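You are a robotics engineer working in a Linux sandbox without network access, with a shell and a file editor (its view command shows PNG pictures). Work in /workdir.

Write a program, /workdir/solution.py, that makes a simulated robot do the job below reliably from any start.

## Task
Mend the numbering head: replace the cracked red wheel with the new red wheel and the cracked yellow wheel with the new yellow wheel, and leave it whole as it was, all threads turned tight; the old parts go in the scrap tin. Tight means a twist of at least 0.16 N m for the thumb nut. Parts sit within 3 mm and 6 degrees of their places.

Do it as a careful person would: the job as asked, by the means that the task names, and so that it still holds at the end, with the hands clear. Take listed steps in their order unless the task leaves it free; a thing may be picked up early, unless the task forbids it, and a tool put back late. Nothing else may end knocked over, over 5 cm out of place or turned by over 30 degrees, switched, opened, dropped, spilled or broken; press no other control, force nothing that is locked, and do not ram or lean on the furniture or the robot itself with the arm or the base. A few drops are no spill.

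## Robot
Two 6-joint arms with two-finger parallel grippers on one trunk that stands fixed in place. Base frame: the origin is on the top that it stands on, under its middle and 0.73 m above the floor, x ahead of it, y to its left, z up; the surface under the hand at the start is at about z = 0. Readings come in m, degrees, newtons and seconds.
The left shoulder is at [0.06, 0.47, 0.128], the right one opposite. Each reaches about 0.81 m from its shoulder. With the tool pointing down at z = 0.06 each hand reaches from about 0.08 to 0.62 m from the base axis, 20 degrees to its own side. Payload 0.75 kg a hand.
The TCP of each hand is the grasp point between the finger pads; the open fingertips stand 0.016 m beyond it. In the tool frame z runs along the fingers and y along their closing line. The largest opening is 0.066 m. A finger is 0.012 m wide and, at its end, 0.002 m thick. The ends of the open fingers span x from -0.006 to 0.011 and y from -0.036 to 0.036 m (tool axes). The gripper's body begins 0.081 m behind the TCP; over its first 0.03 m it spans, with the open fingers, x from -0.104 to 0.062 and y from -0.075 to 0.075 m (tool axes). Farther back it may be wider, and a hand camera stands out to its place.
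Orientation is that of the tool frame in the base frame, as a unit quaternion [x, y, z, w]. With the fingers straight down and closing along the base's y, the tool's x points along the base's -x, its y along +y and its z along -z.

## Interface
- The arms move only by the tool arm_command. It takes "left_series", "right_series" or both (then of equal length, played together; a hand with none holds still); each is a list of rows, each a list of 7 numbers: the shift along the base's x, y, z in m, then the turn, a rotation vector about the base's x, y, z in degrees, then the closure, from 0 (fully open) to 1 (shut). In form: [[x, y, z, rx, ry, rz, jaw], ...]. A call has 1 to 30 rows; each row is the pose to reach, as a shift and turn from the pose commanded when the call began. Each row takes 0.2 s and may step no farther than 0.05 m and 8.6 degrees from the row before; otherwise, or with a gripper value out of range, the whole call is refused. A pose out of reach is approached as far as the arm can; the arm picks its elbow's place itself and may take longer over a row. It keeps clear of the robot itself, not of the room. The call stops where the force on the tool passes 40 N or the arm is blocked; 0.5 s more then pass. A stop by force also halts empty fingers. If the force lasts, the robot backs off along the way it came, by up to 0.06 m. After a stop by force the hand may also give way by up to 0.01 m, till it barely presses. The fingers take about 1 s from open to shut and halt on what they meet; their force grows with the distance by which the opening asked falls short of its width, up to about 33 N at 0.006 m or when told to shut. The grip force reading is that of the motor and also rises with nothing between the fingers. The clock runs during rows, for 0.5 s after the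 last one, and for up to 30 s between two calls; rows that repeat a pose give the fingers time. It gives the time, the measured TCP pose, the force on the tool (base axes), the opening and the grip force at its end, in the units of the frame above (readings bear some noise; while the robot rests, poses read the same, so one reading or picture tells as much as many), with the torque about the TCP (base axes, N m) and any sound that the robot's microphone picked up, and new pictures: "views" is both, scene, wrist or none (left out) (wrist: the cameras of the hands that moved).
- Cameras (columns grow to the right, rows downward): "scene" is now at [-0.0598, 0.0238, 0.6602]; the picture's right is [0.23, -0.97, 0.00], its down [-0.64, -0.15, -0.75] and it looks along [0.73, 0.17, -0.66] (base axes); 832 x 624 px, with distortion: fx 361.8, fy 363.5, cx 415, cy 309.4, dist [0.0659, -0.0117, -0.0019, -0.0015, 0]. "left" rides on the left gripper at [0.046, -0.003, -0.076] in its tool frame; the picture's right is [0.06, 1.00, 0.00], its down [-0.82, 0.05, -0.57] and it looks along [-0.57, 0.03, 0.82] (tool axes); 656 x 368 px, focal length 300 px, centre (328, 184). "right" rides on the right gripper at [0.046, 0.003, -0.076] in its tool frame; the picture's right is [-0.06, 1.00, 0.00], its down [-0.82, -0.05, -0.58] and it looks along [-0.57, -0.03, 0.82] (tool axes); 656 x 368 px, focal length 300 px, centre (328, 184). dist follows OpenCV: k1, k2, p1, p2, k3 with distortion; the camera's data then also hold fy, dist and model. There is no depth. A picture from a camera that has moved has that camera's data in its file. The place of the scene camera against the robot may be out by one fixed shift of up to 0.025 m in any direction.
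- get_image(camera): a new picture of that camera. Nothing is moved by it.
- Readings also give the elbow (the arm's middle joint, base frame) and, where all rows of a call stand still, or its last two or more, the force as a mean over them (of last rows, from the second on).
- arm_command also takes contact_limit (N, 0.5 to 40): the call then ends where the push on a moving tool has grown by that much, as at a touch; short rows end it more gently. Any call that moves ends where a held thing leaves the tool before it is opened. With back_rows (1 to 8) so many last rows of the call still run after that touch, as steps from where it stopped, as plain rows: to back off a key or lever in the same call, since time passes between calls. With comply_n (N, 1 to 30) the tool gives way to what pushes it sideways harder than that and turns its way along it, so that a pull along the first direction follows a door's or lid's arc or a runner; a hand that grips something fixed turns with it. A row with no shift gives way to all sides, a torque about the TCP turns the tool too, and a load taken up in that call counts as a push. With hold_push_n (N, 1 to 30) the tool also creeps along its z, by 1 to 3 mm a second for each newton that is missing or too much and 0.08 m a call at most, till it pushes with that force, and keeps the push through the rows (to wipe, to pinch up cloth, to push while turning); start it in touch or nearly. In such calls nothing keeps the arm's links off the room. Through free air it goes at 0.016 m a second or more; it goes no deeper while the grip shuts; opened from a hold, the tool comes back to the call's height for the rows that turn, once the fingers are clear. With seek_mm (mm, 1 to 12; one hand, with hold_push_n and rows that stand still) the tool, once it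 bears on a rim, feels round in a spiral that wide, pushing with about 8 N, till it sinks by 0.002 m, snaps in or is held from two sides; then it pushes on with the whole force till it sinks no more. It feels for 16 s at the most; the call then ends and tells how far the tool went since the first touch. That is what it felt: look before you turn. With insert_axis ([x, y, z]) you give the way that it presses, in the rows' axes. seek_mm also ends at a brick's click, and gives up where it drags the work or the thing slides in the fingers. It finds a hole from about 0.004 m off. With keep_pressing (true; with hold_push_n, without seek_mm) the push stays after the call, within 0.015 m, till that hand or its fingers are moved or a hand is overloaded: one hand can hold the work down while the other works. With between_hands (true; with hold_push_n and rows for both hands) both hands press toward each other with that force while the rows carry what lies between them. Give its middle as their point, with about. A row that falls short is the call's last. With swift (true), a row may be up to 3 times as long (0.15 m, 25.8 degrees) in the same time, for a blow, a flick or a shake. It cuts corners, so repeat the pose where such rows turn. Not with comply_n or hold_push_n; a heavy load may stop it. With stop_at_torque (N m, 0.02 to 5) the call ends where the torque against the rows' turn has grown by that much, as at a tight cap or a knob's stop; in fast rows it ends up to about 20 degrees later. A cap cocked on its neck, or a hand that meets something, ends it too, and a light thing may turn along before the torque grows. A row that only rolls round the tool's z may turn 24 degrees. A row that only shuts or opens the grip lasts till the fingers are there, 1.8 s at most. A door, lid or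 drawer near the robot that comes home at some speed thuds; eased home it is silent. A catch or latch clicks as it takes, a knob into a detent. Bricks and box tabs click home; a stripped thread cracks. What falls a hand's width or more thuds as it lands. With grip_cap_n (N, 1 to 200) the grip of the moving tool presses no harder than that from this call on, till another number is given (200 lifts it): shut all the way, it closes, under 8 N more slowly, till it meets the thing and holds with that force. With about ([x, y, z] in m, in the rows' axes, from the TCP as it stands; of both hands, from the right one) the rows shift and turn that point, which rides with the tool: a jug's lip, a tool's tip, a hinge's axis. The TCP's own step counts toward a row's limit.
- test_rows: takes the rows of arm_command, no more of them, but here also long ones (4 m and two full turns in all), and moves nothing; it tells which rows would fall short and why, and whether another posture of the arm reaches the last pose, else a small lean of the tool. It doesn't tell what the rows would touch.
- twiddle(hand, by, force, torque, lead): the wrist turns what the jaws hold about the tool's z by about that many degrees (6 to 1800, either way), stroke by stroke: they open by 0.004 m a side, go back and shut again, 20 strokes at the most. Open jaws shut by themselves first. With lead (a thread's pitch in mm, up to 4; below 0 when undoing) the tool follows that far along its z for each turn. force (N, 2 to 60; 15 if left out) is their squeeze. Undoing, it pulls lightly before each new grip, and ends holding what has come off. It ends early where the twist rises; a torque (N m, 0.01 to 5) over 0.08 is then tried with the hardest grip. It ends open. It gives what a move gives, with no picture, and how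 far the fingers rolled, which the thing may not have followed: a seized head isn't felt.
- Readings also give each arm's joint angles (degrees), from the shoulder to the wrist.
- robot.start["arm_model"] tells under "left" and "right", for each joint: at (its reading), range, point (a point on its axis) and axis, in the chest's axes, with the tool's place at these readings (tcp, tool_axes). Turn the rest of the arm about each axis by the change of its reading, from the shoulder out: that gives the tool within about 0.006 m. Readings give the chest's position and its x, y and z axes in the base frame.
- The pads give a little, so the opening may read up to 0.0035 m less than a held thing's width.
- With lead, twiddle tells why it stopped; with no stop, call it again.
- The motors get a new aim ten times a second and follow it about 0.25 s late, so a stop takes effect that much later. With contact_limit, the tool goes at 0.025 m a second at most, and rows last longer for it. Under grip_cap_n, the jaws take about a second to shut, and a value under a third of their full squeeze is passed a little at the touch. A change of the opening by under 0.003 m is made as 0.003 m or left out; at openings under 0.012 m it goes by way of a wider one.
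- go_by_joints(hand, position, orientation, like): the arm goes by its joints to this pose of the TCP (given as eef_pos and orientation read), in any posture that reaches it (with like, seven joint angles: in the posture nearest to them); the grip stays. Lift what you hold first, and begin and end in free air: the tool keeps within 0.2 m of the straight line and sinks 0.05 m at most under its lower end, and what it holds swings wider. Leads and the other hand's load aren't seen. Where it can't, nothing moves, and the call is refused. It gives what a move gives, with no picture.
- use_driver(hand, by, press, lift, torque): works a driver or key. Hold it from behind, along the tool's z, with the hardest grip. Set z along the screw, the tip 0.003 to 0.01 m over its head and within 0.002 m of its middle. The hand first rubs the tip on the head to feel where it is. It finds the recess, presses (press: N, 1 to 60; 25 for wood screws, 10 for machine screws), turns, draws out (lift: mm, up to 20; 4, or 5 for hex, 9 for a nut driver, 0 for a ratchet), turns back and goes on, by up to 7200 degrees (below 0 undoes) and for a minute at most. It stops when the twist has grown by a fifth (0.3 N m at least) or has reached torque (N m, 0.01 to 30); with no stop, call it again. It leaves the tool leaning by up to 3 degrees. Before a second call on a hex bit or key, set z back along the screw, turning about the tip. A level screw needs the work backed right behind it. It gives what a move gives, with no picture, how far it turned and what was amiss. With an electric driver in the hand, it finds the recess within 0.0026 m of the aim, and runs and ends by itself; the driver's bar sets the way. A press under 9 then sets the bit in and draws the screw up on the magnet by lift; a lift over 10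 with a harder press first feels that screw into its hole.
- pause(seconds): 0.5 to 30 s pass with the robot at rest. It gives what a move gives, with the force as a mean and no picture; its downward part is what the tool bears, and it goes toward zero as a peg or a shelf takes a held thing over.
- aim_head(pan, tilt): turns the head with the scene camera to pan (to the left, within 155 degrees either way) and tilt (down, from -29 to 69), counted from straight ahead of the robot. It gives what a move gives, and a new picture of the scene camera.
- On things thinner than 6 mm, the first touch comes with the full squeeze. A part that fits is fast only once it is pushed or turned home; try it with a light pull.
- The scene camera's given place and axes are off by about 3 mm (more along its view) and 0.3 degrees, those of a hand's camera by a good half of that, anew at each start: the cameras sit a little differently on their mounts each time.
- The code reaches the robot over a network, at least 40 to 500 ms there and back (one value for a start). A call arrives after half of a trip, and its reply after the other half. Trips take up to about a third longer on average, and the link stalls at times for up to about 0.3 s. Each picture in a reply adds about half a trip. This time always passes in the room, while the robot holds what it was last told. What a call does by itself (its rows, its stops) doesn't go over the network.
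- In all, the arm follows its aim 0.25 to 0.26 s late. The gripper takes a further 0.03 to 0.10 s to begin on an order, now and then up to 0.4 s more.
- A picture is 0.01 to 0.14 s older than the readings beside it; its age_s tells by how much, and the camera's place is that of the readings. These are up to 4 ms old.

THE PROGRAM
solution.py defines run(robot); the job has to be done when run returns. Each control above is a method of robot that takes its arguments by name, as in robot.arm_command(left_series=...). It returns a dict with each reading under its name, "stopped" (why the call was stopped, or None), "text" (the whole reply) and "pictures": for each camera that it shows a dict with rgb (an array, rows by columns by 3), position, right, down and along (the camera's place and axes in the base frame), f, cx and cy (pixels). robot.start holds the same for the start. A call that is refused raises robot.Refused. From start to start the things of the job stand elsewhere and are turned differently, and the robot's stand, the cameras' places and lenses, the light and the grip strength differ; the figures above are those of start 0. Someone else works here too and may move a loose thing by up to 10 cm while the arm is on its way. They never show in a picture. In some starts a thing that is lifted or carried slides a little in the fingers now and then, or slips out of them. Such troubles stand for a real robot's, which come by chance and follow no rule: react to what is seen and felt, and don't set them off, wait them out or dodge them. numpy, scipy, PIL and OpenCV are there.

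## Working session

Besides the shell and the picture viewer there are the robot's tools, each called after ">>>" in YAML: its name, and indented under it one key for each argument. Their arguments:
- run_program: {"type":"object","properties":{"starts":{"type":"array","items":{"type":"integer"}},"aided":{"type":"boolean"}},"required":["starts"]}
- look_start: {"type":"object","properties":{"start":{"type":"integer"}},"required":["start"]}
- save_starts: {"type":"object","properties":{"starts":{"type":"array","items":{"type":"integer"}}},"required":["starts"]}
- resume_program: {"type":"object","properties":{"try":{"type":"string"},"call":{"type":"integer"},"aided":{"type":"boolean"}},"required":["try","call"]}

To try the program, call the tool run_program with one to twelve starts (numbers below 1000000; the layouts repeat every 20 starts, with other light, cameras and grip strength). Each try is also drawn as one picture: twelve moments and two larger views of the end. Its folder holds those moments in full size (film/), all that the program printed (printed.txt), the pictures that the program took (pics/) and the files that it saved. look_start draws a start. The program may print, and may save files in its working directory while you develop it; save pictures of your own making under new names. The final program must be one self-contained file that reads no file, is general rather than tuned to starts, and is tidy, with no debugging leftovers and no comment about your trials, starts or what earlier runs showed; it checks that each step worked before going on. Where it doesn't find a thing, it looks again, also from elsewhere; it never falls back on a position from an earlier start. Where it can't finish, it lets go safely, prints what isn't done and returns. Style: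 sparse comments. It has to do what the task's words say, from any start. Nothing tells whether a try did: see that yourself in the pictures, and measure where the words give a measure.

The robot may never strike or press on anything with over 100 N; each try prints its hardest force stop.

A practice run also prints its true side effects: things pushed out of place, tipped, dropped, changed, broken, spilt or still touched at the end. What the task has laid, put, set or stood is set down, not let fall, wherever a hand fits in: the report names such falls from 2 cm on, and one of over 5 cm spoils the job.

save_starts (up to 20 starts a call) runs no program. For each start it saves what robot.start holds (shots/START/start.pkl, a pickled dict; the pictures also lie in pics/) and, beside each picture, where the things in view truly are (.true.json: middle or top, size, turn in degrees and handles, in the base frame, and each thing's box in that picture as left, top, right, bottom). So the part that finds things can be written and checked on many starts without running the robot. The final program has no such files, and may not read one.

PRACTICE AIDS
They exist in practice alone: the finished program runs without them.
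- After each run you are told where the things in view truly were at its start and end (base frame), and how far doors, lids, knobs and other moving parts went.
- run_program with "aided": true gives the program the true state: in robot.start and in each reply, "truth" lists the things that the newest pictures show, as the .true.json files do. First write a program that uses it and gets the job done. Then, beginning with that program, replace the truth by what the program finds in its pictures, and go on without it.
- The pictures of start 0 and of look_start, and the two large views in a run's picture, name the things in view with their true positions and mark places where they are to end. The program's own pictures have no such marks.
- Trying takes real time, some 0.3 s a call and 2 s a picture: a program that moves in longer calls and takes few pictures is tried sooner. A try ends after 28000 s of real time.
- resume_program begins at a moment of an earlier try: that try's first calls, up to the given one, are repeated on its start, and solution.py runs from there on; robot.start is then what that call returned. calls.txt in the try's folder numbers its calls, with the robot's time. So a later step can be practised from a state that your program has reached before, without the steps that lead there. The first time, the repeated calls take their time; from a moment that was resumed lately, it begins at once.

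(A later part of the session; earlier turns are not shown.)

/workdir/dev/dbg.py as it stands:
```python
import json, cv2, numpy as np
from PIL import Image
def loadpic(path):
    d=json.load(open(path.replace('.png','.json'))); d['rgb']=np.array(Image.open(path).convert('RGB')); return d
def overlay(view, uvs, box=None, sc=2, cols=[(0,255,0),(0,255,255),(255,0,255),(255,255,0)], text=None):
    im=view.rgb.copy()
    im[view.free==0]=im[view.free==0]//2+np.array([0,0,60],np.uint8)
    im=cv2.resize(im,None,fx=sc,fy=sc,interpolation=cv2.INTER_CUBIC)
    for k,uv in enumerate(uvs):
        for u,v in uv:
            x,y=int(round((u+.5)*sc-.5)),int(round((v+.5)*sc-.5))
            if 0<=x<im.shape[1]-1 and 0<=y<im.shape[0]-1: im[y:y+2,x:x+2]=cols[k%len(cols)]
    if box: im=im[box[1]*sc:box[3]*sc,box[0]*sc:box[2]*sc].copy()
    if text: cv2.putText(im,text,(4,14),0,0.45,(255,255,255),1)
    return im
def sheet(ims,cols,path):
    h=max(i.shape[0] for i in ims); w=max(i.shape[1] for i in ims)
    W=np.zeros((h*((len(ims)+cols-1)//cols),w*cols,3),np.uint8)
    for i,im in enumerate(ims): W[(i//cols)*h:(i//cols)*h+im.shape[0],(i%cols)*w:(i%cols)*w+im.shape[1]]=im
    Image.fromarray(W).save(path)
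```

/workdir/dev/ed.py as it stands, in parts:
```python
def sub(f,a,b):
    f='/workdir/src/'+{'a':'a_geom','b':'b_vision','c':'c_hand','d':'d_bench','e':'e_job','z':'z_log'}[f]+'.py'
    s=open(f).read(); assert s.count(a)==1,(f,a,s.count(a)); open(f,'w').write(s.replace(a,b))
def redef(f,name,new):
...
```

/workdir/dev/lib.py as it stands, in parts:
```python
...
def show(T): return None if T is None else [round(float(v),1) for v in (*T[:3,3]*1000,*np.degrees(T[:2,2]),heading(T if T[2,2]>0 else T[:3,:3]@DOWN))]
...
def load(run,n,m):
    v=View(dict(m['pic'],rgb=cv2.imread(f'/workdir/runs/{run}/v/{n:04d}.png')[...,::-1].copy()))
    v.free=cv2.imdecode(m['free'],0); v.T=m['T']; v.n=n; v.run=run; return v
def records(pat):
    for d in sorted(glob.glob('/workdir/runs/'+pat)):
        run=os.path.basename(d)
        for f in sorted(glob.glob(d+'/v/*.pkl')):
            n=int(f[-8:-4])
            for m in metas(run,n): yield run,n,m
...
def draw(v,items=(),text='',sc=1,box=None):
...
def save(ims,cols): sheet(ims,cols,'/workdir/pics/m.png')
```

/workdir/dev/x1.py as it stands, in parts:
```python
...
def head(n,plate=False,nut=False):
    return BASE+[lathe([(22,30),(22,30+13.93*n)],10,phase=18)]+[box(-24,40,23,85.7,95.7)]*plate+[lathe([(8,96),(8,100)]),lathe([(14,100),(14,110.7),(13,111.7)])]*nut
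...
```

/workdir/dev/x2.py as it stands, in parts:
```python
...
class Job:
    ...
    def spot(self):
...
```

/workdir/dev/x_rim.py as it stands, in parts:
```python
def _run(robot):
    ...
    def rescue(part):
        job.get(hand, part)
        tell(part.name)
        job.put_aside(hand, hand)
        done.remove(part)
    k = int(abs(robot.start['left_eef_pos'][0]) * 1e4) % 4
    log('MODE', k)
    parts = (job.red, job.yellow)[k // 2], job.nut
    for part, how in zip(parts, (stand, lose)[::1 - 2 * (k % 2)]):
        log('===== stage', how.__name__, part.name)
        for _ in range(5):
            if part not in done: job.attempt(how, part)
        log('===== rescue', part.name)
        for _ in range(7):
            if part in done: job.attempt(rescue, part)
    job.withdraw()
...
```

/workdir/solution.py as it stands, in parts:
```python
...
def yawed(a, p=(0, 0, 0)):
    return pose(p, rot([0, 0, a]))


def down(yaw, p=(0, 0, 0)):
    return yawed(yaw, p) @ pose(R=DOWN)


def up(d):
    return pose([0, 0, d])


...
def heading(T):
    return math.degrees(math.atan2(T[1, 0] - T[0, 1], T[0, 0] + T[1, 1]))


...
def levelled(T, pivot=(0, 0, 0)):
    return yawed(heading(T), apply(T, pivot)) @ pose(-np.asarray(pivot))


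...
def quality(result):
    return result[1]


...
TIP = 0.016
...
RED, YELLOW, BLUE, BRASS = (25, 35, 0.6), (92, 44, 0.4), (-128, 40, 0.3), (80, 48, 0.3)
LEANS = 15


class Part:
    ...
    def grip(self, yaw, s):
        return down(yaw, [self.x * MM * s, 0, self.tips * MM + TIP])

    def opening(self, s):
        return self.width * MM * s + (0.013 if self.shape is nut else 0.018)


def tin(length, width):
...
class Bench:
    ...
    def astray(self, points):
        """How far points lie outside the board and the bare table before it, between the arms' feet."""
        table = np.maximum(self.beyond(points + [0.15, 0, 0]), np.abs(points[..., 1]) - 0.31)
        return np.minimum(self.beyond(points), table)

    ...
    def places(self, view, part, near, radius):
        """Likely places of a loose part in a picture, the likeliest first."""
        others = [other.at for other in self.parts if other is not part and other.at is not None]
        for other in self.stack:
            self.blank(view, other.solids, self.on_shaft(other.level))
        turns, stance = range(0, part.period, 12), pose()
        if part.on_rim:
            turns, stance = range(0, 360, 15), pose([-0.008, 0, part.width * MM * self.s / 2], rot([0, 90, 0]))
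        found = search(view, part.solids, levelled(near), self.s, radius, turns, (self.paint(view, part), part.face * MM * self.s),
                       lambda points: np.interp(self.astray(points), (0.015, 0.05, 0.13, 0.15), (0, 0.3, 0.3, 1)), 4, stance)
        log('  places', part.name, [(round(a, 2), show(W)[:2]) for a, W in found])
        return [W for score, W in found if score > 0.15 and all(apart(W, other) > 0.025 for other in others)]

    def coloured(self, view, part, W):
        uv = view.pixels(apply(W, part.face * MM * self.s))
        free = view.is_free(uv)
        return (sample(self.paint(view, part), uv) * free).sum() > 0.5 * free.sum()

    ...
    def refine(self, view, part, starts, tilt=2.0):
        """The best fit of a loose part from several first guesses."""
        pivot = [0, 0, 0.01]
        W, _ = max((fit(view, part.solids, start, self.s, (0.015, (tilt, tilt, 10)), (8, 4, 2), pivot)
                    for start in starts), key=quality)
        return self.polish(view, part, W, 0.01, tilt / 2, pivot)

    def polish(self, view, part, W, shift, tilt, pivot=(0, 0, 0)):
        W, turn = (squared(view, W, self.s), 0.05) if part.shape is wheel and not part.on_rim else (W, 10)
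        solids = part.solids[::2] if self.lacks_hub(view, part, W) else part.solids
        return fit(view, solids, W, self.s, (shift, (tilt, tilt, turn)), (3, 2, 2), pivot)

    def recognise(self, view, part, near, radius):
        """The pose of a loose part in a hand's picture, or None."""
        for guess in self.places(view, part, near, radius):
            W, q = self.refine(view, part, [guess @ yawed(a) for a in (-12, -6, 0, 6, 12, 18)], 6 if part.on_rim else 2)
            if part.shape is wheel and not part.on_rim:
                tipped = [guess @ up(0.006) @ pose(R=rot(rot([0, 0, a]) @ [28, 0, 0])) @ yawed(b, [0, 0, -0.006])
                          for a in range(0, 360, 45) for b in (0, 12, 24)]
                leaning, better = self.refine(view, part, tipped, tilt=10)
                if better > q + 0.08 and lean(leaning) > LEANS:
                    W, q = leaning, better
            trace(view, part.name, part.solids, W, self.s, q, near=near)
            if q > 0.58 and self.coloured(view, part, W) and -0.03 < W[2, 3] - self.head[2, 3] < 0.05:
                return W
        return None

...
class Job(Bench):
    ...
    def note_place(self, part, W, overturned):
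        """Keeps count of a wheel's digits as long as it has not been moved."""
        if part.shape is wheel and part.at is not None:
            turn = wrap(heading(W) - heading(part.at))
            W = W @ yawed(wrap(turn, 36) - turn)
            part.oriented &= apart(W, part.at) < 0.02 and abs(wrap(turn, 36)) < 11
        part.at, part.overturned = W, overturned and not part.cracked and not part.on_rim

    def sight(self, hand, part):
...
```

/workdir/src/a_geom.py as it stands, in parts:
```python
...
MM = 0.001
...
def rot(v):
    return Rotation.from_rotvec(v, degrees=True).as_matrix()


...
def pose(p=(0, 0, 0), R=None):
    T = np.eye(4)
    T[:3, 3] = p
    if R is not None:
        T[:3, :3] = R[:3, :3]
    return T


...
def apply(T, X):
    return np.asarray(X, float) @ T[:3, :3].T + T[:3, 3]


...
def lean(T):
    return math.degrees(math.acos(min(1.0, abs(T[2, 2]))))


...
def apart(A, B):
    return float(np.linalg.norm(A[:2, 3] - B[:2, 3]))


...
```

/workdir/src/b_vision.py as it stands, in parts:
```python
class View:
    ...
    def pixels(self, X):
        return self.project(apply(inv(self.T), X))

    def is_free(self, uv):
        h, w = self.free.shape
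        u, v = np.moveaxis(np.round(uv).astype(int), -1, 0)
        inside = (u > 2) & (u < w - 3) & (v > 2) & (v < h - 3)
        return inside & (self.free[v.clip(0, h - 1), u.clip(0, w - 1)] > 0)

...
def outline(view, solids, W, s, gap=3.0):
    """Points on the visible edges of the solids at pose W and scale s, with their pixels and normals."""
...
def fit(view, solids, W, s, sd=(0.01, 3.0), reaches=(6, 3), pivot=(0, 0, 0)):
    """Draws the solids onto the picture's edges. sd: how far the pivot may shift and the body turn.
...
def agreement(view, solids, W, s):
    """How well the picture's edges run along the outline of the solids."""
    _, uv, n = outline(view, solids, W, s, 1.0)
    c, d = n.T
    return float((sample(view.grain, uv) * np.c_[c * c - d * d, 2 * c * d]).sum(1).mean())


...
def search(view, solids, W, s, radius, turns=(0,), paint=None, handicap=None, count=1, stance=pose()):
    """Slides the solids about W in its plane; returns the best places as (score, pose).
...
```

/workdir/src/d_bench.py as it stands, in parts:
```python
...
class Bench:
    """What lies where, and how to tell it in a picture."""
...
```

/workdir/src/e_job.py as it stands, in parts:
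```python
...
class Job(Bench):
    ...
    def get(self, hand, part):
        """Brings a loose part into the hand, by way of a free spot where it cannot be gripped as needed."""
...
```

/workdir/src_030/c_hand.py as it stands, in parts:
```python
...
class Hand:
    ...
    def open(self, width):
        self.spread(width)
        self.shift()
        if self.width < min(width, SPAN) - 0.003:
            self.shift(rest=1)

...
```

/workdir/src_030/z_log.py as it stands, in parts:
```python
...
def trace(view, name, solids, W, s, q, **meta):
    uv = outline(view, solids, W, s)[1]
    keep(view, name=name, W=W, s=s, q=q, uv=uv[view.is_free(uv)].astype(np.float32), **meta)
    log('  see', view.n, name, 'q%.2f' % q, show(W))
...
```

View /workdir/pics/m.png

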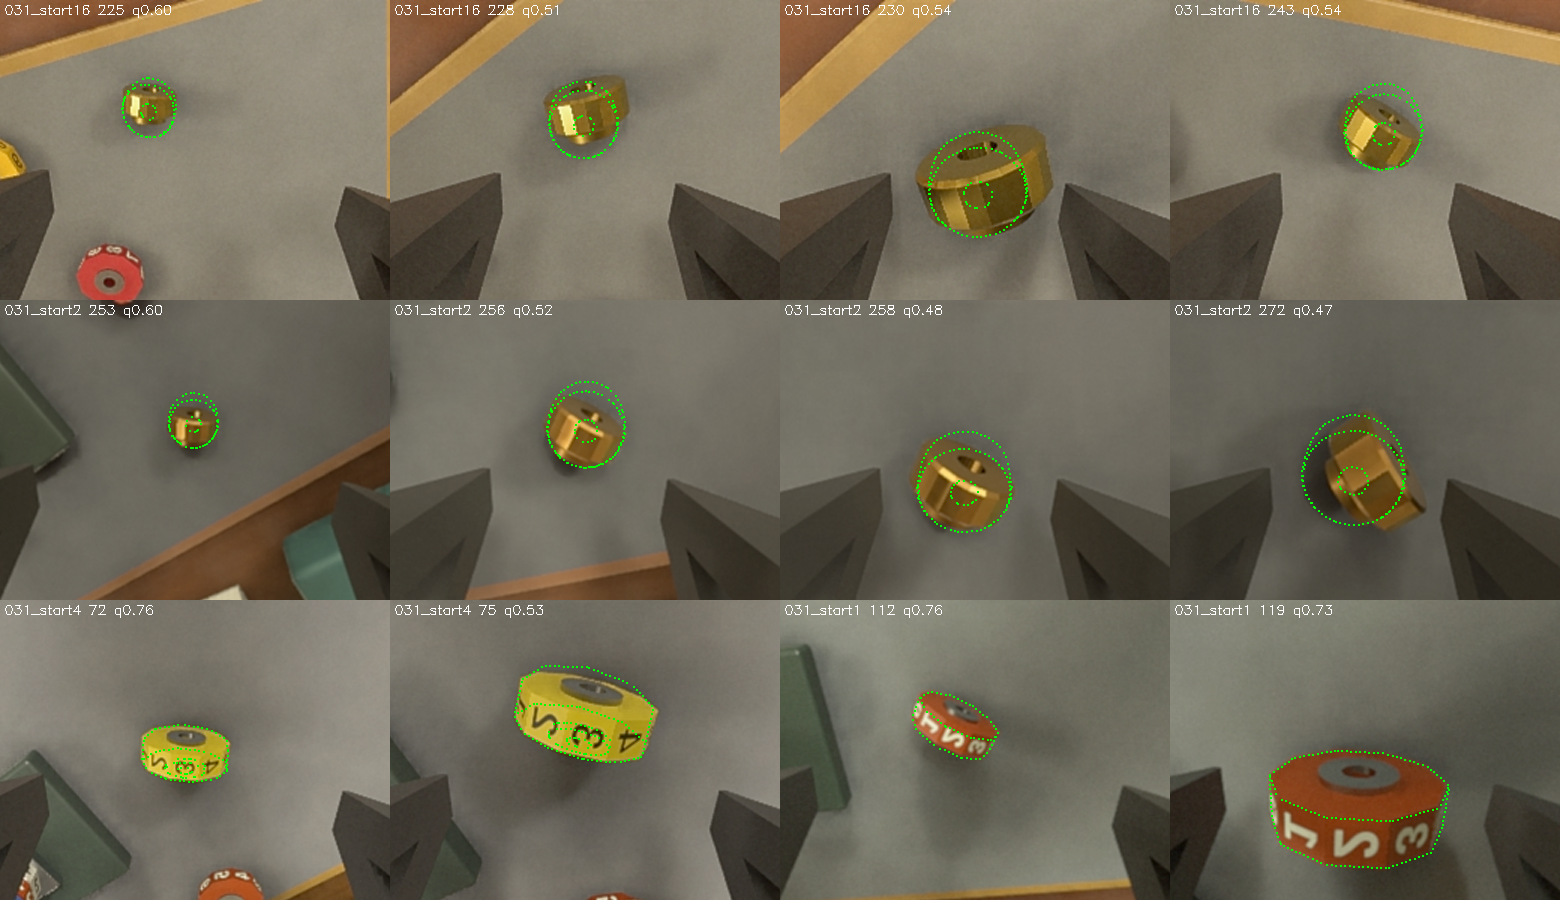

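```bash
cd /workdir; cat dev/lib.py; ls -t dev | head -12; nproc
```

```text
import sys,pickle,glob,json,os,time
sys.path.insert(0,'/workdir/dev')
from dbg import sheet
for _f in sorted(glob.glob('/workdir/src/[a-y]_*.py')): exec(compile(open(_f).read(),_f,'exec'))
np.set_printoptions(precision=2,suppress=True,linewidth=200)
def log(*a): pass
def trace(*a,**k): pass
def keep(*a,**k): pass
def tell(*a): pass
def show(T): return None if T is None else [round(float(v),1) for v in (*T[:3,3]*1000,*np.degrees(T[:2,2]),heading(T if T[2,2]>0 else T[:3,:3]@DOWN))]
def metas(run,n):
    f=open(f'/workdir/runs/{run}/v/{n:04d}.pkl','rb'); out=[]
    while True:
        try: out.append(pickle.load(f))
        except EOFError: return out
def load(run,n,m):
    v=View(dict(m['pic'],rgb=cv2.imread(f'/workdir/runs/{run}/v/{n:04d}.png')[...,::-1].copy()))
    v.free=cv2.imdecode(m['free'],0); v.T=m['T']; v.n=n; v.run=run; return v
def records(pat):
    for d in sorted(glob.glob('/workdir/runs/'+pat)):
        run=os.path.basename(d)
        for f in sorted(glob.glob(d+'/v/*.pkl')):
            n=int(f[-8:-4])
            for m in metas(run,n): yield run,n,m
def truth(run): return pickle.load(open(f'/workdir/runs/{run}/truth.pkl','rb'))
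def things(k,c='scene'): return {t['name']:t for t in json.load(open(f'/workdir/shots/{k}/pics/000_{c}.true.json'))['things'] if 'tilt' in t}
def draw(v,items=(),text='',sc=1,box=None):
    im=cv2.resize((255*(v.rgb/255)**0.75).astype(np.uint8),None,fx=sc,fy=sc,interpolation=cv2.INTER_CUBIC)
    for k,it in enumerate(items):
        uv=it if isinstance(it,np.ndarray) else outline(v,*it)[1]
        for u,w in uv[v.is_free(uv)]:
            x,y=int(round((u+.5)*sc-.5)),int(round((w+.5)*sc-.5)); d=2 if sc>1 else 1
            im[y:y+d,x:x+d]=[(0,255,0),(0,255,255),(255,0,255),(255,255,0)][k%4]
    if box is not None:
        b=(np.array(box)*sc).astype(int).clip(0); im=im[b[1]:b[3],b[0]:b[2]].copy()
    cv2.putText(im,text,(4,14),0,0.45,(255,255,255),1); return im
def save(ims,cols): sheet(ims,cols,'/workdir/pics/m.png')
x_rim.py
un2.py
un.py
x_flip.py
collar.py
nutmap.py
strip.py
ln.py
gl.py
col.py
hyp.py
yaw.py
2
```

```bash
cd /workdir; cat > dev/rim.py <<'E'
exec(open('dev/lib.py').read())
B=Bench(); P={p.name:p for p in B.parts}
def rimfit(view,part,guess):
    stance = pose([-0.008, 0, part.width * MM * B.s / 2], rot([0, 90, 0]))
    starts = [search(view, part.solids, guess, B.s, 0.025, range(a, a + 60, 15), stance=stance)[0][1] for a in range(0, 360, 60)]
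    fits=[fit(view, part.solids, st, B.s, (0.01, (10,2,2)), (8, 4, 2, 2), [0,0,0.008]) for st in starts]
    fits=[(W,q,agreement(view,part.solids,W,B.s)) for W,q in fits]
    return max(fits,key=lambda f:f[1]+f[2])
rim={'031_start16':('thumb nut',222,299,(287,398)),'031_start2':('thumb nut',236,320,(382,184)),'031_start4':('yellow wheel',69,150,(377,235)),'031_start1':('red wheel',70,120,(331,279))}
if __name__=='__main__':
  ims=[]
  for run,n,m in records('031_*'):
    name,a,b,xy=rim[run]
    if m.get('name')==name and a<=n<=b and np.hypot(*(m['W'][:2,3]*1000-xy))<30:
        v=load(run,n,m); B.s=m['s']; part=P[name]
        if 'near' in m: z=m['near'][2,3]
        t=time.time(); W,q,g=rimfit(v,part,pose([*m['W'][:2,3],z]))
        print(run,n,'near' in m,'flat %.2f %.2f'%(m['q'],agreement(v,part.solids,m['W'],B.s)),'rim %.2f %.2f'%(q,g),(apply(W,[0,0,0.008])-[0,0,z])*1000,W[:3,2],'%.1fs'%(time.time()-t))
        c=v.pixels(W[:3,3]).clip(70,[586,298]); ims.append(draw(v,[(part.solids,W,B.s)],f'{n} {q:.2f}',2,[int(c[0])-70,int(c[1])-70,int(c[0])+70,int(c[1])+70]))
  save(ims[:30],6)
E
python dev/rim.py
```

```text
031_start1 87 True flat 0.63 0.38 rim 0.78 0.80 [340.66 276.21  17.4 ] [ 0.89 -0.46 -0.04] 0.1s
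031_start1 112 True flat 0.76 0.70 rim 0.71 0.69 [337.76 275.58  16.9 ] [ 0.9  -0.43 -0.05] 0.1s
031_start1 115 False flat 0.76 0.76 rim 0.76 0.77 [337.16 274.19  20.23] [ 0.89 -0.46 -0.01] 0.2s
031_start1 119 False flat 0.73 0.79 rim 0.72 0.81 [333.25 276.56  19.48] [-0.89  0.46 -0.  ] 0.2s
031_start16 225 True flat 0.60 0.47 rim 0.77 0.57 [287.14 391.61   4.34] [-0.9   0.43 -0.01] 0.1s
031_start16 228 False flat 0.51 0.32 rim 0.78 0.62 [285.96 395.52   9.48] [-0.91  0.42 -0.01] 0.2s
031_start16 230 False flat 0.54 0.28 rim 0.73 0.70 [286.95 397.07  11.02] [-0.91  0.41  0.  ] 0.2s
031_start16 235 True flat 0.58 0.39 rim 0.77 0.54 [285.59 392.77   5.31] [-0.9   0.44 -0.01] 0.1s
031_start16 239 True flat 0.61 0.44 rim 0.75 0.60 [286.5  391.4    6.62] [-0.89  0.45 -0.01] 0.1s
031_start16 243 False flat 0.54 0.42 rim 0.75 0.61 [286.93 396.44   8.14] [-0.91  0.42 -0.  ] 0.2s
031_start16 246 False flat 0.49 0.40 rim 0.74 0.70 [288.67 397.46   8.53] [-0.91  0.42  0.01] 0.2s
031_start16 250 True flat 0.59 0.42 rim 0.78 0.58 [287.11 394.1    3.03] [-0.9   0.44 -0.01] 0.1s
031_start16 254 False flat 0.53 0.23 rim 0.75 0.59 [285.66 401.04   3.96] [-0.9   0.44  0.03] 0.2s
031_start16 256 False flat 0.53 0.29 rim 0.71 0.50 [286.42 403.     6.75] [-0.9   0.43  0.  ] 0.2s
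031_start16 261 True flat 0.48 0.31 rim 0.79 0.50 [284.96 397.19   3.86] [-0.9   0.44  0.03] 0.1s
031_start16 265 True flat 0.50 0.35 rim 0.74 0.48 [284.72 397.28   4.08] [-0.89  0.46  0.03] 0.1s
031_start16 276 True flat 0.55 0.46 rim 0.78 0.62 [283.35 394.86   5.66] [-0.9   0.43 -0.  ] 0.1s
031_start16 278 True flat 0.67 0.49 rim 0.83 0.50 [282.61 404.19   6.46] [-0.91  0.42  0.01] 0.1s
031_start16 280 True flat 0.54 0.44 rim 0.80 0.54 [283.51 397.95   1.28] [-0.89  0.46  0.  ] 0.1s
031_start2 239 True flat 0.56 0.47 rim 0.76 0.56 [379.91 184.52   6.49] [-0.85  0.53 -0.01] 0.1s
031_start2 243 True flat 0.58 0.50 rim 0.71 0.60 [378.7  186.24   6.46] [-0.84  0.55 -0.01] 0.1s
031_start2 251 True flat 0.60 0.49 rim 0.73 0.62 [380.75 184.13   3.72] [-0.85  0.53 -0.01] 0.1s
031_start2 253 True flat 0.60 0.46 rim 0.70 0.56 [379.72 185.62   6.17] [-0.84  0.55 -0.01] 0.1s
031_start2 256 False flat 0.52 0.46 rim 0.80 0.64 [381.06 184.93   7.9 ] [-0.84  0.55 -0.  ] 0.2s
031_start2 258 False flat 0.48 0.48 rim 0.74 0.70 [381.48 185.11   9.35] [-0.84  0.54 -0.  ] 0.2s
031_start2 263 True flat 0.50 0.52 rim 0.78 0.58 [380.   185.84   4.57] [-0.84  0.54 -0.01] 0.1s
031_start2 267 True flat 0.64 0.45 rim 0.78 0.52 [379.21 186.63   5.41] [-0.84  0.55 -0.01] 0.1s
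031_start2 270 False flat 0.58 0.35 rim 0.74 0.63 [380.94 185.15   8.33] [-0.84  0.55 -0.01] 0.2s
031_start2 272 False flat 0.47 0.35 rim 0.70 0.67 [381.49 185.16   8.51] [-0.84  0.54  0.  ] 0.2s
031_start2 277 True flat 0.57 0.49 rim 0.72 0.65 [379.28 186.73   5.35] [-0.84  0.54 -0.03] 0.1s
031_start2 281 True flat 0.62 0.48 rim 0.73 0.59 [379.02 187.64   4.71] [-0.83  0.55 -0.02] 0.1s
031_start2 285 False flat 0.52 0.38 rim 0.73 0.61 [379.71 186.44   8.14] [-0.85  0.52  0.01] 0.2s
031_start2 291 True flat 0.46 0.37 rim 0.79 0.59 [378.1  187.52   1.65] [-0.83  0.56  0.03] 0.1s
031_start2 295 True flat 0.47 0.38 rim 0.78 0.60 [376.99 189.08   3.99] [-0.84  0.54  0.03] 0.1s
031_start2 302 True flat 0.39 0.37 rim 0.81 0.63 [378.4  186.91   5.  ] [-0.84  0.54  0.02] 0.1s
031_start2 304 True flat 0.66 0.51 rim 0.79 0.63 [375.29 194.39   3.26] [ 0.81 -0.59  0.01] 0.1s
031_start2 306 True flat 0.50 0.37 rim 0.78 0.61 [379.39 186.55   5.33] [-0.85  0.53  0.02] 0.1s
031_start2 310 True flat 0.55 0.22 rim 0.77 0.68 [376.17 192.16   9.08] [-0.83  0.55 -0.01] 0.1s
031_start4 72 True flat 0.76 0.54 rim 0.78 0.74 [376.69 230.21  23.91] [ 0.69 -0.73 -0.01] 0.1s
031_start4 75 False flat 0.53 0.40 rim 0.79 0.78 [377.67 231.57  22.65] [ 0.69 -0.72 -0.01] 0.2s
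```

View /workdir/pics/m.png

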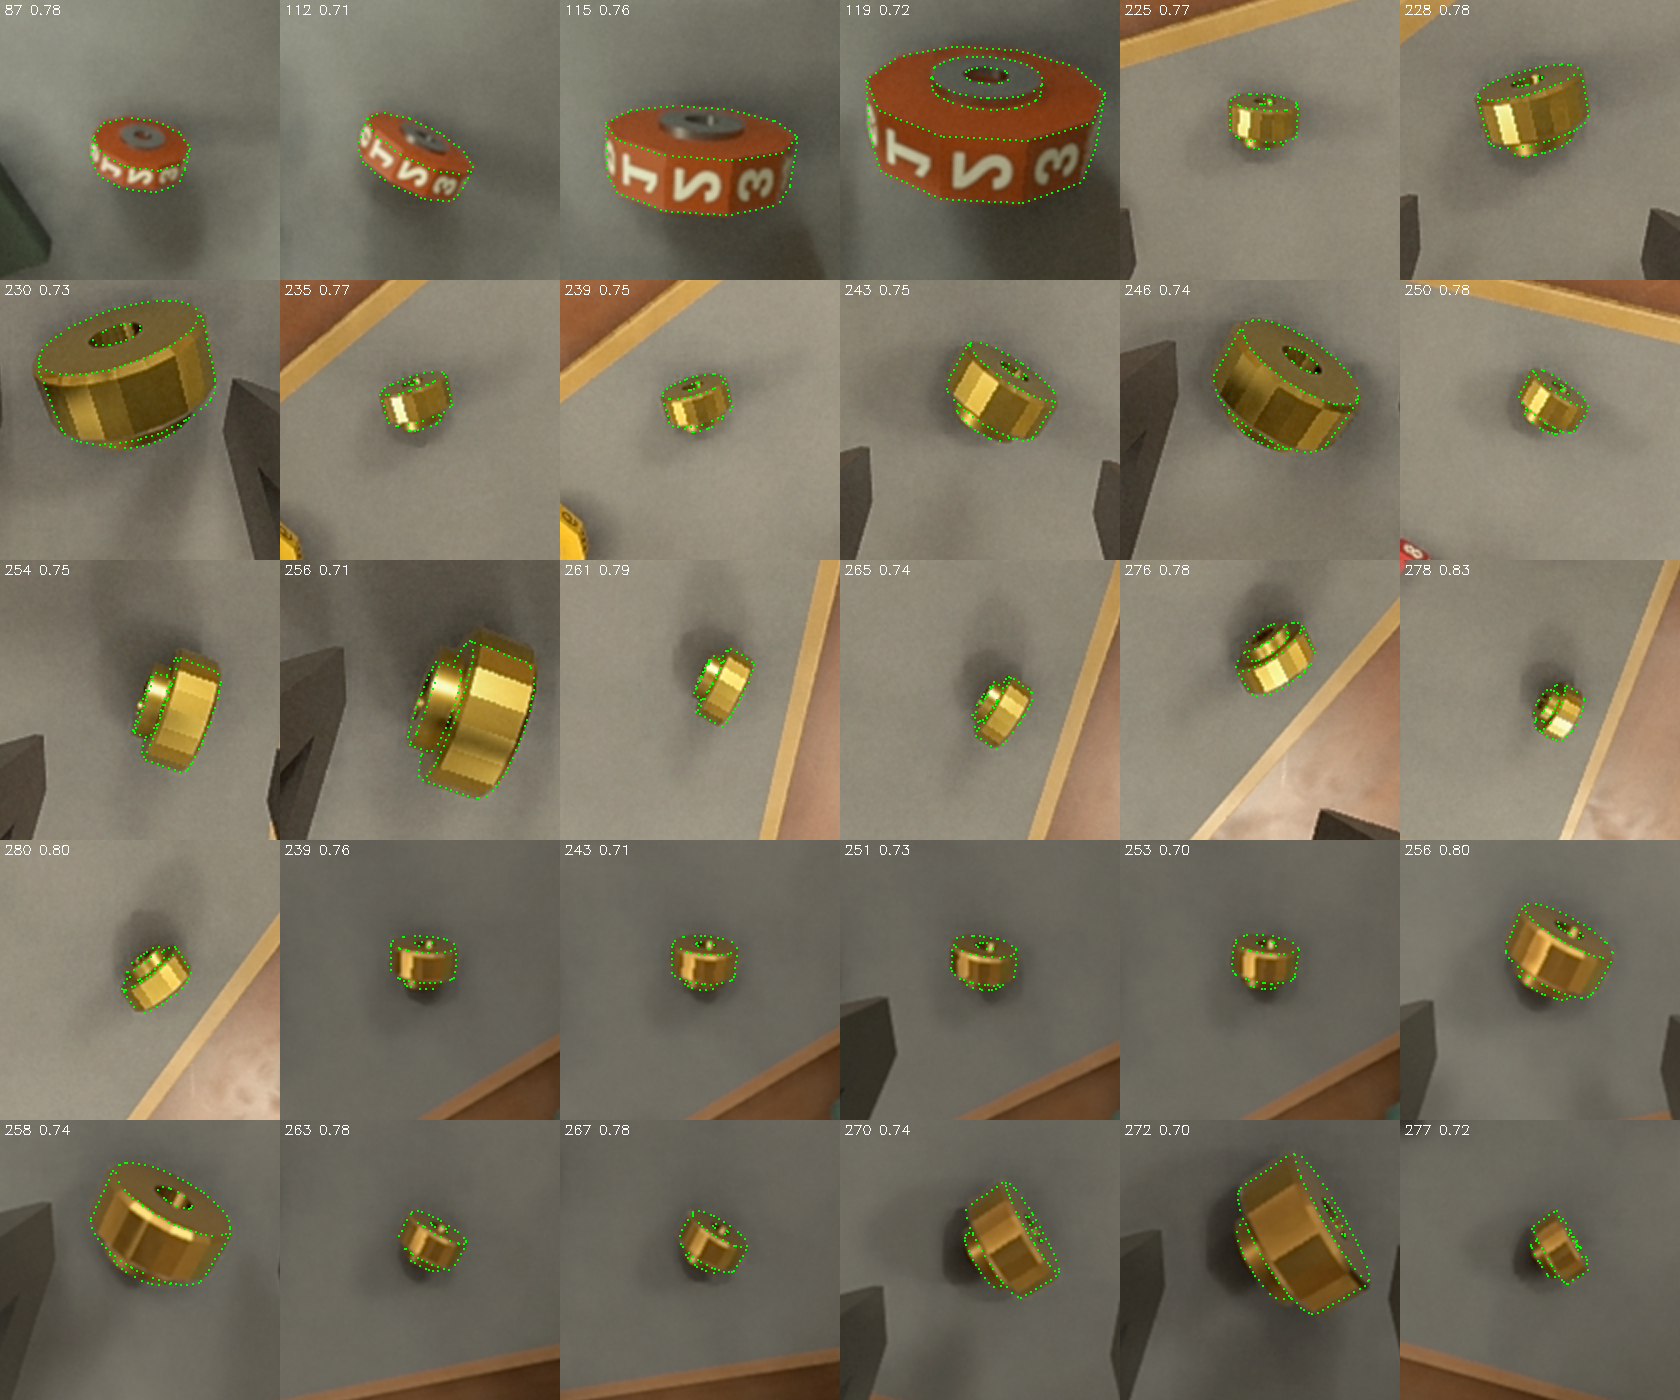

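```bash
cd /workdir; cat > dev/rim2.py <<'E'
__name__='x'
exec(open('dev/rim.py').read())
import itertools,collections
out=collections.defaultdict(list)
for run,n,m in itertools.chain(records('030_*'),records('029_*'),records('021_*')):
    if 'near' in m and m['name']!='end plate':
        v=load(run,n,m); B.s=m['s']; part=P[m['name']]
        W,q,g=rimfit(v,part,pose([*m['W'][:2,3],m['near'][2,3]]))
        f=agreement(v,part.solids,m['W'],B.s)
        out[(part.shape.__name__,m['q']>0.58)].append((round(q+g-m['q']-f,2),round(m['q'],2),round(f,2),round(q,2),round(g,2),run,n,round(lean(m['W']))))
for k,L in out.items():
    print(k,len(L),'median',np.median([l[0] for l in L]))
    for l in sorted(L,key=lambda l:-l[0] if k[1] else -l[3]-l[4])[:8]: print('   ',l)
E
timeout 570 python dev/rim2.py
```

```text
('wheel', True) 246 median -0.84
    (-0.15, 0.85, 0.53, 0.56, 0.67, '030_start55', 260, 1)
    (-0.22, 0.86, 0.31, 0.45, 0.5, '021_start48', 188, 0)
    (-0.27, 0.85, 0.45, 0.54, 0.5, '029_start33', 350, 1)
    (-0.35, 0.82, 0.72, 0.66, 0.53, '030_start52', 234, 1)
    (-0.36, 0.69, 0.88, 0.59, 0.62, '021_start40', 360, 1)
    (-0.4, 0.66, 0.89, 0.66, 0.49, '021_start58', 419, 1)
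    (-0.42, 0.8, 0.87, 0.6, 0.64, '030_start53', 404, 1)
    (-0.43, 0.79, 0.59, 0.47, 0.48, '029_start22', 401, 1)
('nut', True) 39 median -0.78
    (-0.01, 0.6, 0.6, 0.67, 0.52, '030_start47', 613, 1)
    (-0.54, 0.79, 0.83, 0.69, 0.38, '021_start48', 399, 1)
    (-0.59, 0.76, 0.83, 0.58, 0.41, '029_start22', 653, 1)
    (-0.64, 0.75, 0.87, 0.56, 0.42, '029_start22', 612, 1)
    (-0.68, 0.74, 0.85, 0.56, 0.35, '021_start41', 419, 1)
    (-0.68, 0.84, 0.89, 0.61, 0.43, '021_start44', 418, 1)
    (-0.69, 0.8, 0.89, 0.58, 0.42, '029_start39', 531, 1)
    (-0.71, 0.84, 0.88, 0.6, 0.41, '029_start27', 522, 0)
('nut', False) 93 median 0.24
    (0.85, 0.27, 0.13, 0.74, 0.51, '030_start47', 655, 1)
    (0.78, 0.32, 0.1, 0.8, 0.39, '030_start47', 655, 1)
    (0.56, 0.48, 0.13, 0.65, 0.52, '030_start47', 588, 0)
    (0.76, 0.27, 0.13, 0.66, 0.49, '030_start47', 588, 1)
    (0.01, 0.57, 0.56, 0.67, 0.47, '030_start47', 519, 1)
    (0.5, 0.39, 0.25, 0.64, 0.5, '030_start47', 610, 0)
    (0.75, 0.28, 0.11, 0.64, 0.5, '030_start47', 624, 1)
    (0.43, 0.45, 0.24, 0.63, 0.48, '030_start47', 647, 0)
```

```bash
cd /workdir; python - <<'E'
exec(open('dev/ed.py').read())
sub('d','LEANS = 15\n','LEANS, STANDS = 15, 65\n')
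sub('d','''        return down(yaw, [self.x * MM * s, 0, self.tips * MM + TIP])
''','''        return down(yaw, [self.x * MM * s, 0, self.tips * MM + TIP])

    def stance(self, s):
        """The pose in which it stands on its rim."""
        return pose([-0.008, 0, self.width * MM * s / 2], rot([0, 90, 0]))
''')
sub('d','''        turns, stance = range(0, part.period, 12), pose()
        if part.on_rim:
            turns, stance = range(0, 360, 15), pose([-0.008, 0, part.width * MM * self.s / 2], rot([0, 90, 0]))
        found = search(view, part.solids, levelled(near), self.s, radius, turns, (self.paint(view, part), part.face * MM * self.s),
                       lambda points: np.interp(self.astray(points), (0.015, 0.05, 0.13, 0.15), (0, 0.3, 0.3, 1)), 4, stance)
''','''        turns, stance = (range(0, 360, 15), part.stance(self.s)) if part.on_rim else (range(0, part.period, 12), pose())
        paint = self.paint(view, part), part.face * MM * self.s
        found = search(view, part.solids, levelled(near), self.s, radius, turns, paint, unlikely, 4, stance)
''')
sub('d','''        """Likely places of a loose part in a picture, the likeliest first."""
''','''        """Likely places of a loose part in a picture, the likeliest first."""
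        def unlikely(points):
            return np.interp(self.astray(points), (0.015, 0.05, 0.13, 0.15), (0, 0.3, 0.3, 1))

''')
sub('d','if part.shape is wheel and not part.on_rim else (W, 10)','if part.shape is wheel and lean(W) < STANDS else (W, 10)')
redef('d','recognise','''
    def lying(self, view, part, spot):
        """The fit of a part that lies flat at a spot or, as a wheel may, leans on something there."""
        W, q = self.refine(view, part, [spot @ yawed(a) for a in (-12, -6, 0, 6, 12, 18)])
        if part.shape is wheel:
            tipped = [spot @ up(0.006) @ pose(R=rot(rot([0, 0, a]) @ [28, 0, 0])) @ yawed(b, [0, 0, -0.006])
                      for a in range(0, 360, 45) for b in (0, 12, 24)]
            leaning, better = self.refine(view, part, tipped, tilt=10)
            if better > q + 0.08 and lean(leaning) > LEANS:
                return leaning, better
        return W, q

    def resting(self, view, part, spot):
        """The fit of a part that lies at a spot or stands there on its rim."""
        def merit(result):
            return quality(result) + agreement(view, part.solids, result[0], self.s)

        lying = self.lying(view, part, spot)
        if part.shape is plate or self.astray(spot[:3, 3]) > 0:
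            return lying
        starts = [search(view, part.solids, spot, self.s, 0.025, range(a, a + 60, 15), stance=part.stance(self.s))[0][1]
                  for a in range(0, 360, 60)]
        standing = max((fit(view, part.solids, start, self.s, (0.01, (10, 2, 2)), (8, 4, 2, 2), [0, 0, 0.008])
                        for start in starts), key=merit)
        return standing if quality(standing) > 0.68 and merit(standing) > max(merit(lying) + 0.1, 1.2) else lying

    def recognise(self, view, part, near, radius):
        """The pose of a loose part in a hand's picture, or None."""
        for guess in self.places(view, part, near, radius):
            W, q = self.resting(view, part, yawed(heading(guess), [*guess[:2, 3], near[2, 3]]))
            trace(view, part.name, part.solids, W, self.s, q, near=near)
            if q > 0.58 and self.coloured(view, part, W) and -0.03 < W[2, 3] - self.head[2, 3] < 0.05:
                return W
        return None
''')
sub('e','''        part.at, part.overturned = W, overturned and not part.cracked and not part.on_rim
''','''        part.at, part.on_rim = W, lean(W) > STANDS
        part.overturned = overturned and not part.cracked and not part.on_rim
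''')
s=open('dev/x_rim.py').read()
s=s.replace("zip(parts, (stand, lose)[::1 - 2 * (k % 2)])","zip(parts, (stand, stand))")
open('dev/x_rim.py','w').write(s)
E
cat src/[a-e]_*.py src/z_log.py dev/x_rim.py > solution.py
python dev/vs.py 1 2 - 030_start47 655 588 031_start16 300 297; python dev/lg.py 031_start4 286 310 | cut -c1-200
```

```text
 #286 365 L (2r [-0.9 4.4 -36.9 0.8 0.2 0.2]) > p [156.7 31.5 32.6] z [-1.3 -0.4] y43.6 F [0.7 0.1 1.7] T-0.02 w39.5/0 A [ 3.68 2.41 27.48] [-0.88 -0.19 0.66]
 see 287 thumb nut q0.72 [156.2 33.3 -6.9 0.7 0.1 -12.7]
 collar 0.436
 #288 366 L (1r [-0.3 1.6 -16.2 0 0.1 -1.9]) > p [156.0 33.7 16.9] z [-1.2 -0.3] y41.9 F [0.4 0.3 1.2] T0.02 w39.5/0 A [ 4.06 1.78 27. ] [-0.89 0.09 0.39]
 #289 367 L (2r [0 0 0 0 0 0]) > p [155.9 33.8 16.2] z [-1.4 -0.3] y41.9 F [-0.2 -0.2 1.0] T-0.01 w26.2/33 {grip_cap_n: 40} A [ 4.16 1.68 27.7 ] [-0.95 -0.06 0.39]
 taken [0 0 -23.1 0.1 0 -54.0]
== turn over thumb nut
 #290 369 L (6r [0 0 167.0 0 0 0]) > p [154.5 35.7 164.9] z [-2.0 1.8] y41.5 F [-1.3 1.5 -2.0] T-0.01 w26.2/33 A [ 5.56 -0.22 45.96] [-3.02 -0.73 0.89]
 #291 370 L (1r [0 0 18.3 0 0 0]) > p [154.7 35.7 183.7] z [-2.0 1.8] y41.5 F [-0.2 -0.8 -1.2] T0.01 w26.2/33 A [ 5.36 -0.22 45.42] [-3.02 -0.73 0.89]
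 #292 371 L (3r [55.3 -15.7 96.3 -2.3 -0.5 -5.4]) > p [211.8 17.7 290.6] z [-1.7 -1.7] y37.0 F [-1.7 3.7 -2.7] T0.05 w26.2/33 A [ 3.56 2.08 34.82] [-1.75 -0.68 -0.1 ]
 #293 373 L (12r [0 0 0 -90.0 0 0]) > p [210.0 13.4 288.6] z [-2.2 -52.4] y35.0 F [1.2 -1.6 0.4] T0.01 w0/26 stopped in row 9 (left hand): the held thing left the tool; the commanded pose is now the m
TROUBLE the thumb nut slipped from the fingers
 #294 374 L (2r [0 0 0 0 0 0]) > p [209.7 14.4 286.9] z [-2.3 -52.3] y34.8 F [0 0.3 -0.3] T0.03 w0/26 A [ 0.3 -1. 1.7] [-0.22 0.02 0.16]
 #295 375 L (1r [0 0 0 0 0 0]) > p [209.6 13.9 287.3] z [-2.3 -52.4] y35.0 F [-0.4 0.4 -0.2] T-0.01 w38.1/0 A [ 0.4 -0.5 1.3] [-0.06 -0.12 0.08]
 #296 378 L (9r [-20.6 -13.5 -112.1 65.6 -2.1 -1.6]) > p [189.5 3.3 178.3] z [-1.6 -0.5] y33.7 F [-0.9 3.7 -1.8] T-0.02 w66.1/0 A [-0.1 -3.42 -1.84] [-0.03 -0.3 0.31]
 places thumb nut [(0.2 [214.6 119.9]) (0.19 [204.8 43.5]) (0.16 [193.9 -30.5]) (0.15 [209.7 87.2])]
 see 297 thumb nut q0.41 [216.7 121.0 7.2 0.2 -0.2 13.0]
 see 297 thumb nut q0.41 [208.7 44.6 3.9 -0.1 0 5.6]
 see 297 thumb nut q0.41 [195.0 -30.7 15.1 -0.8 -0.3 -0.7]
 see 297 thumb nut q0.35 [209.4 85.6 9.5 -0.1 0 13.2]
 #298 382 L (13r [90.5 466.7 91.7 2.1 0.4 74.5]) > p [276.7 463.4 271.7] z [-1.4 -0.1] y108.0 F [-1.1 -0.4 -1.6] T0.02 w66.1/0 A [ 3.2 3.18 -3.54] [ 0.03 -0.01 0.53]
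 places thumb nut [(0.41 [367.3 227.3]) (0.28 [397.4 249.9]) (0.26 [544.3 -160.6]) (0.24 [506.6 144.4])]
 #300 385 L (8r [114.9 -237.8 -96.5 -1.8 -1.7 -31.3]) > p [389.9 232.9 173.6] z [-0.2 -1.0] y77.5 F [-1.9 1.0 -1.6] T0.01 w66.1/0 A [ 4.91 -4.15 -1.98] [-0.49 -0.16 -0.34]
 places thumb nut [(0.28 [382.1 242.8]) (0.24 [518.5 254.6]) (0.23 [517.4 232.2]) (0.21 [471.5 189.9])]
 see 301 thumb nut q0.44 [509.9 250.5 25.9 -0.3 -0.3 5.5]
 see 301 thumb nut q0.41 [509.6 230.3 20.8 -0.2 0.1 10.0]
 #302 387 L (7r [-109.9 237.1 96.4 0.1 1.4 35.7]) > p [285.9 462.0 274.6] z [-0.1 -1.6] y112.4 F [0.5 0.2 0.1] T-0.01 w66.1/0 A [-0.99 3.85 -6.58] [0.04 0.4 0.42]
 #303 390 R (10r [244.9 294.0 -20.2 4.2 -13.1 31.8]) > p [523.8 -176.5 247.5] z [11.0 7.1] y31.0 F [-4.1 -2.0 -1.3] T-0.06 w65.5/0 A [ 2.34 -2.54 -0.08] [ 0.38 -0.75 0.71]
 places thumb nut [(0.03 [492.2 -40.4]) (0 [454.8 -251.4]) (0 [433.4 -248.7]) (0 [446.8 -232.7])]
 #305 392 R (10r [-243.8 -293.5 22.5 -3.8 12.9 -32.2]) > p [283.7 -463.4 278.0] z [0.9 0.1] y-0.6 F [1.6 0 2.2] T-0.06 w65.5/0 A [-1.36 -9.14 -8.08] [-0.02 0.08 -0.09]
 #306 395 L (11r [215.7 -342.0 -99.4 -2.0 -6.2 -34.0]) > p [500.0 127.4 170.0] z [3.6 -4.4] y78.8 F [-4.4 2.0 -1.5] T0.05 w66.1/0 A [ 0.57 -3.59 -1.42] [-0.27 -0.31 -0.05]
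 places thumb nut [(0.2 [525.5 214.0]) (0.2 [531.4 255.2]) (0.15 [471.2 183.3]) (0.14 [507.8 107.9])]
 see 307 thumb nut q0.44 [521.9 206.0 24.7 0.1 0.1 17.5]
 see 307 thumb nut q0.52 [527.6 244.8 23.4 -0.1 -0.1 -5.8]
 #308 398 L (8r [-234.3 -170.2 5.2 1.8 1.6 -28.1]) > p [264.1 -45.9 171.8] z [0.1 -3.4] y50.1 F [-2.1 4.3 -2.3] T-0.01 w66.1/0 A [ 2.15 -0.52 1.94] [-0.53 -0.02 0.66]
 places thumb nut [(0.16 [201.7 -36.8]) (0.13 [204.1 -16.2]) (0.13 [210.2 22.5]) (0.09 [172.7 -0.5])]
 see 309 thumb nut q0.32 [201.4 -36.3 10.6 0.5 -0.1 13.3]
 #310 399 L (4r [23.0 139.2 3.4 3.0 1.9 12.3]) > p [289.1 88.5 174.6] z [-1.4 -0.3] y62.3 F [1.1 -3.6 0.9] T0.00 w66.1/0 A [0.15 4.3 2.5 ] [-0.72 -0.15 0.79]
 places thumb nut [(0.23 [373.7 223.2]) (0.16 [226.1 154.2]) (0.14 [237.0 179.6]) (0.13 [207.9 116.7])]
 see 311 thumb nut q0.25 [226.8 153.2 14.0 0.6 0 19.9]
```

View /workdir/pics/m.png

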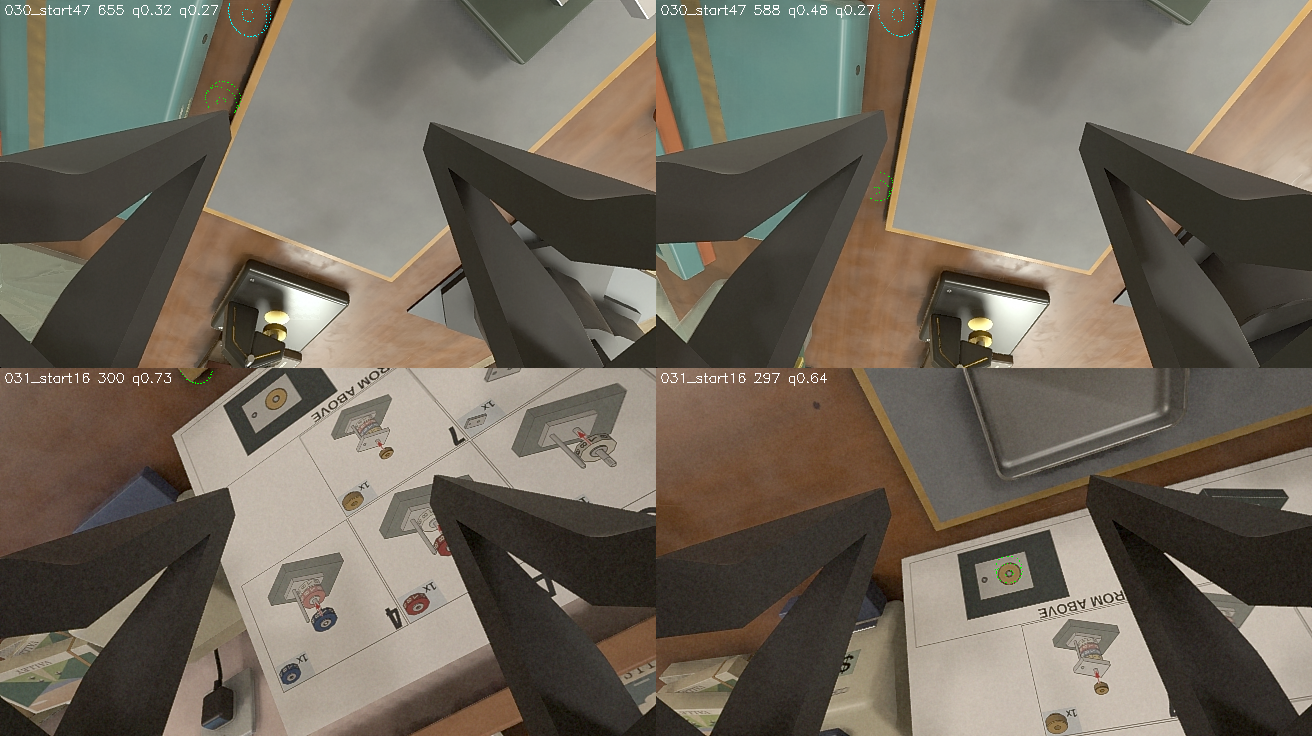

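```bash
cd /workdir; cat > dev/merit.py <<'E'
exec(open('dev/lib.py').read())
import itertools,collections
B=Bench(); P={p.name:p for p in B.parts}
out=collections.defaultdict(list)
for run,n,m in itertools.chain(records('03*'),records('029_*'),records('021_*')):
    if 'near' in m and m['q']>0.58:
        v=load(run,n,m); B.s=m['s']; part=P[m['name']]
        f=agreement(v,part.solids,m['W'],B.s)
        uv=outline(v,part.solids,m['W'],B.s)[1]
        out[part.shape.__name__+' cr'*part.cracked].append((round(m['q']+f,2),round(m['q'],2),round(v.is_free(uv).mean(),2),run,n,show(m['W'])[:3],round(apart(m['W'],m['near'])*1000)))
for k,L in out.items():
    print(k,len(L),'median',np.median([l[0] for l in L]))
    for l in sorted(L)[:(20 if k=='nut' else 7)]: print('   ',*l)
E
python dev/merit.py
```

```text
wheel cr 113 median 1.71
    1.17 0.86 0.28 021_start48 188 [370.3, -9.2, 17.6] 6
    1.3 0.85 0.36 029_start33 350 [381.2, -10.0, 15.4] 2
    1.32 0.84 0.43 030_start53 270 [379.6, -11.2, 9.0] 2
    1.38 0.85 0.5 030_start55 260 [375.1, -0.6, 5.4] 2
    1.53 0.82 0.8 030_start52 234 [367.1, -79.3, 21.9] 14
    1.57 0.85 0.78 029_start35 317 [373.6, 0.4, 3.2] 1
    1.62 0.77 1.0 021_start40 253 [268.3, -147.2, 14.3] 80
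wheel 146 median 1.67
    1.01 0.63 1.0 031_start1 87 [337.5, 278.1, 22.8] 69
    1.29 0.76 1.0 031_start4 72 [375.2, 232.3, 25.0] 5
    1.35 0.75 1.0 031_start1 139 [332.6, 281.6, 13.0] 7
    1.38 0.79 1.0 029_start22 401 [241.1, -41.4, 16.4] 6
    1.41 0.79 1.0 029_start27 419 [272.4, 9.8, 14.3] 3
    1.41 0.81 1.0 029_start35 322 [255.9, 14.4, 2.1] 7
    1.41 0.82 1.0 029_start33 355 [263.3, 9.1, 14.2] 5
plate 39 median 1.59
    1.37 0.75 1.0 021_start49 483 [289.8, 230.6, -1.1] 58
    1.4 0.74 1.0 030_start42 479 [298.4, 176.1, 7.8] 72
    1.45 0.72 1.0 021_start58 459 [210.0, 195.8, 15.4] 4
    1.48 0.79 1.0 021_start49 485 [289.7, 230.3, 4.0] 0
    1.48 0.8 1.0 029_start22 582 [308.1, 203.4, 10.2] 2
    1.51 0.83 1.0 021_start43 423 [428.7, 143.5, -0.2] 3
    1.53 0.81 1.0 021_start51 443 [268.3, 255.3, 15.9] 1
nut 65 median 1.66
    0.67 0.61 0.33 031_start4 319 [341.6, 83.8, 14.7] 97
    0.75 0.66 0.33 031_start4 394 [340.3, 84.5, 9.6] 98
    0.91 0.59 0.86 031_start4 352 [333.7, -202.8, 24.5] 80
    0.93 0.58 0.72 031_start16 280 [321.1, 537.3, 10.7] 127
    0.95 0.61 0.55 031_start4 338 [251.5, -214.6, 29.3] 56
    0.96 0.6 0.48 031_start4 344 [255.2, -213.8, 23.7] 58
    0.98 0.73 0.34 031_start16 300 [437.9, -178.1, 8.1] 80
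    1.01 0.59 1.0 031_start16 250 [284.8, 395.5, -1.8] 3
    1.01 0.61 0.73 031_start4 342 [312.0, -202.3, 32.8] 63
    1.03 0.59 1.0 031_start4 359 [508.8, 113.4, 29.7] 73
    1.04 0.66 0.53 031_start4 354 [274.3, -217.2, 29.4] 61
    1.05 0.61 1.0 031_start16 239 [282.1, 394.3, 8.0] 10
    1.06 0.6 1.0 031_start2 253 [376.7, 187.6, 7.3] 1
    1.07 0.6 1.0 031_start16 225 [286.7, 392.5, 11.1] 23
    1.08 0.64 1.0 031_start2 267 [376.8, 188.0, 4.6] 4
    1.09 0.65 0.79 031_start4 361 [487.4, 46.2, 28.7] 70
    1.1 0.6 1.0 031_start2 251 [377.2, 187.3, 7.7] 36
    1.1 0.62 1.0 031_start2 281 [385.8, 185.2, -5.6] 9
    1.15 0.67 1.0 031_start16 278 [279.2, 417.5, -14.9] 115
    1.17 0.66 1.0 031_start2 304 [375.9, 204.7, -11.3] 126
```

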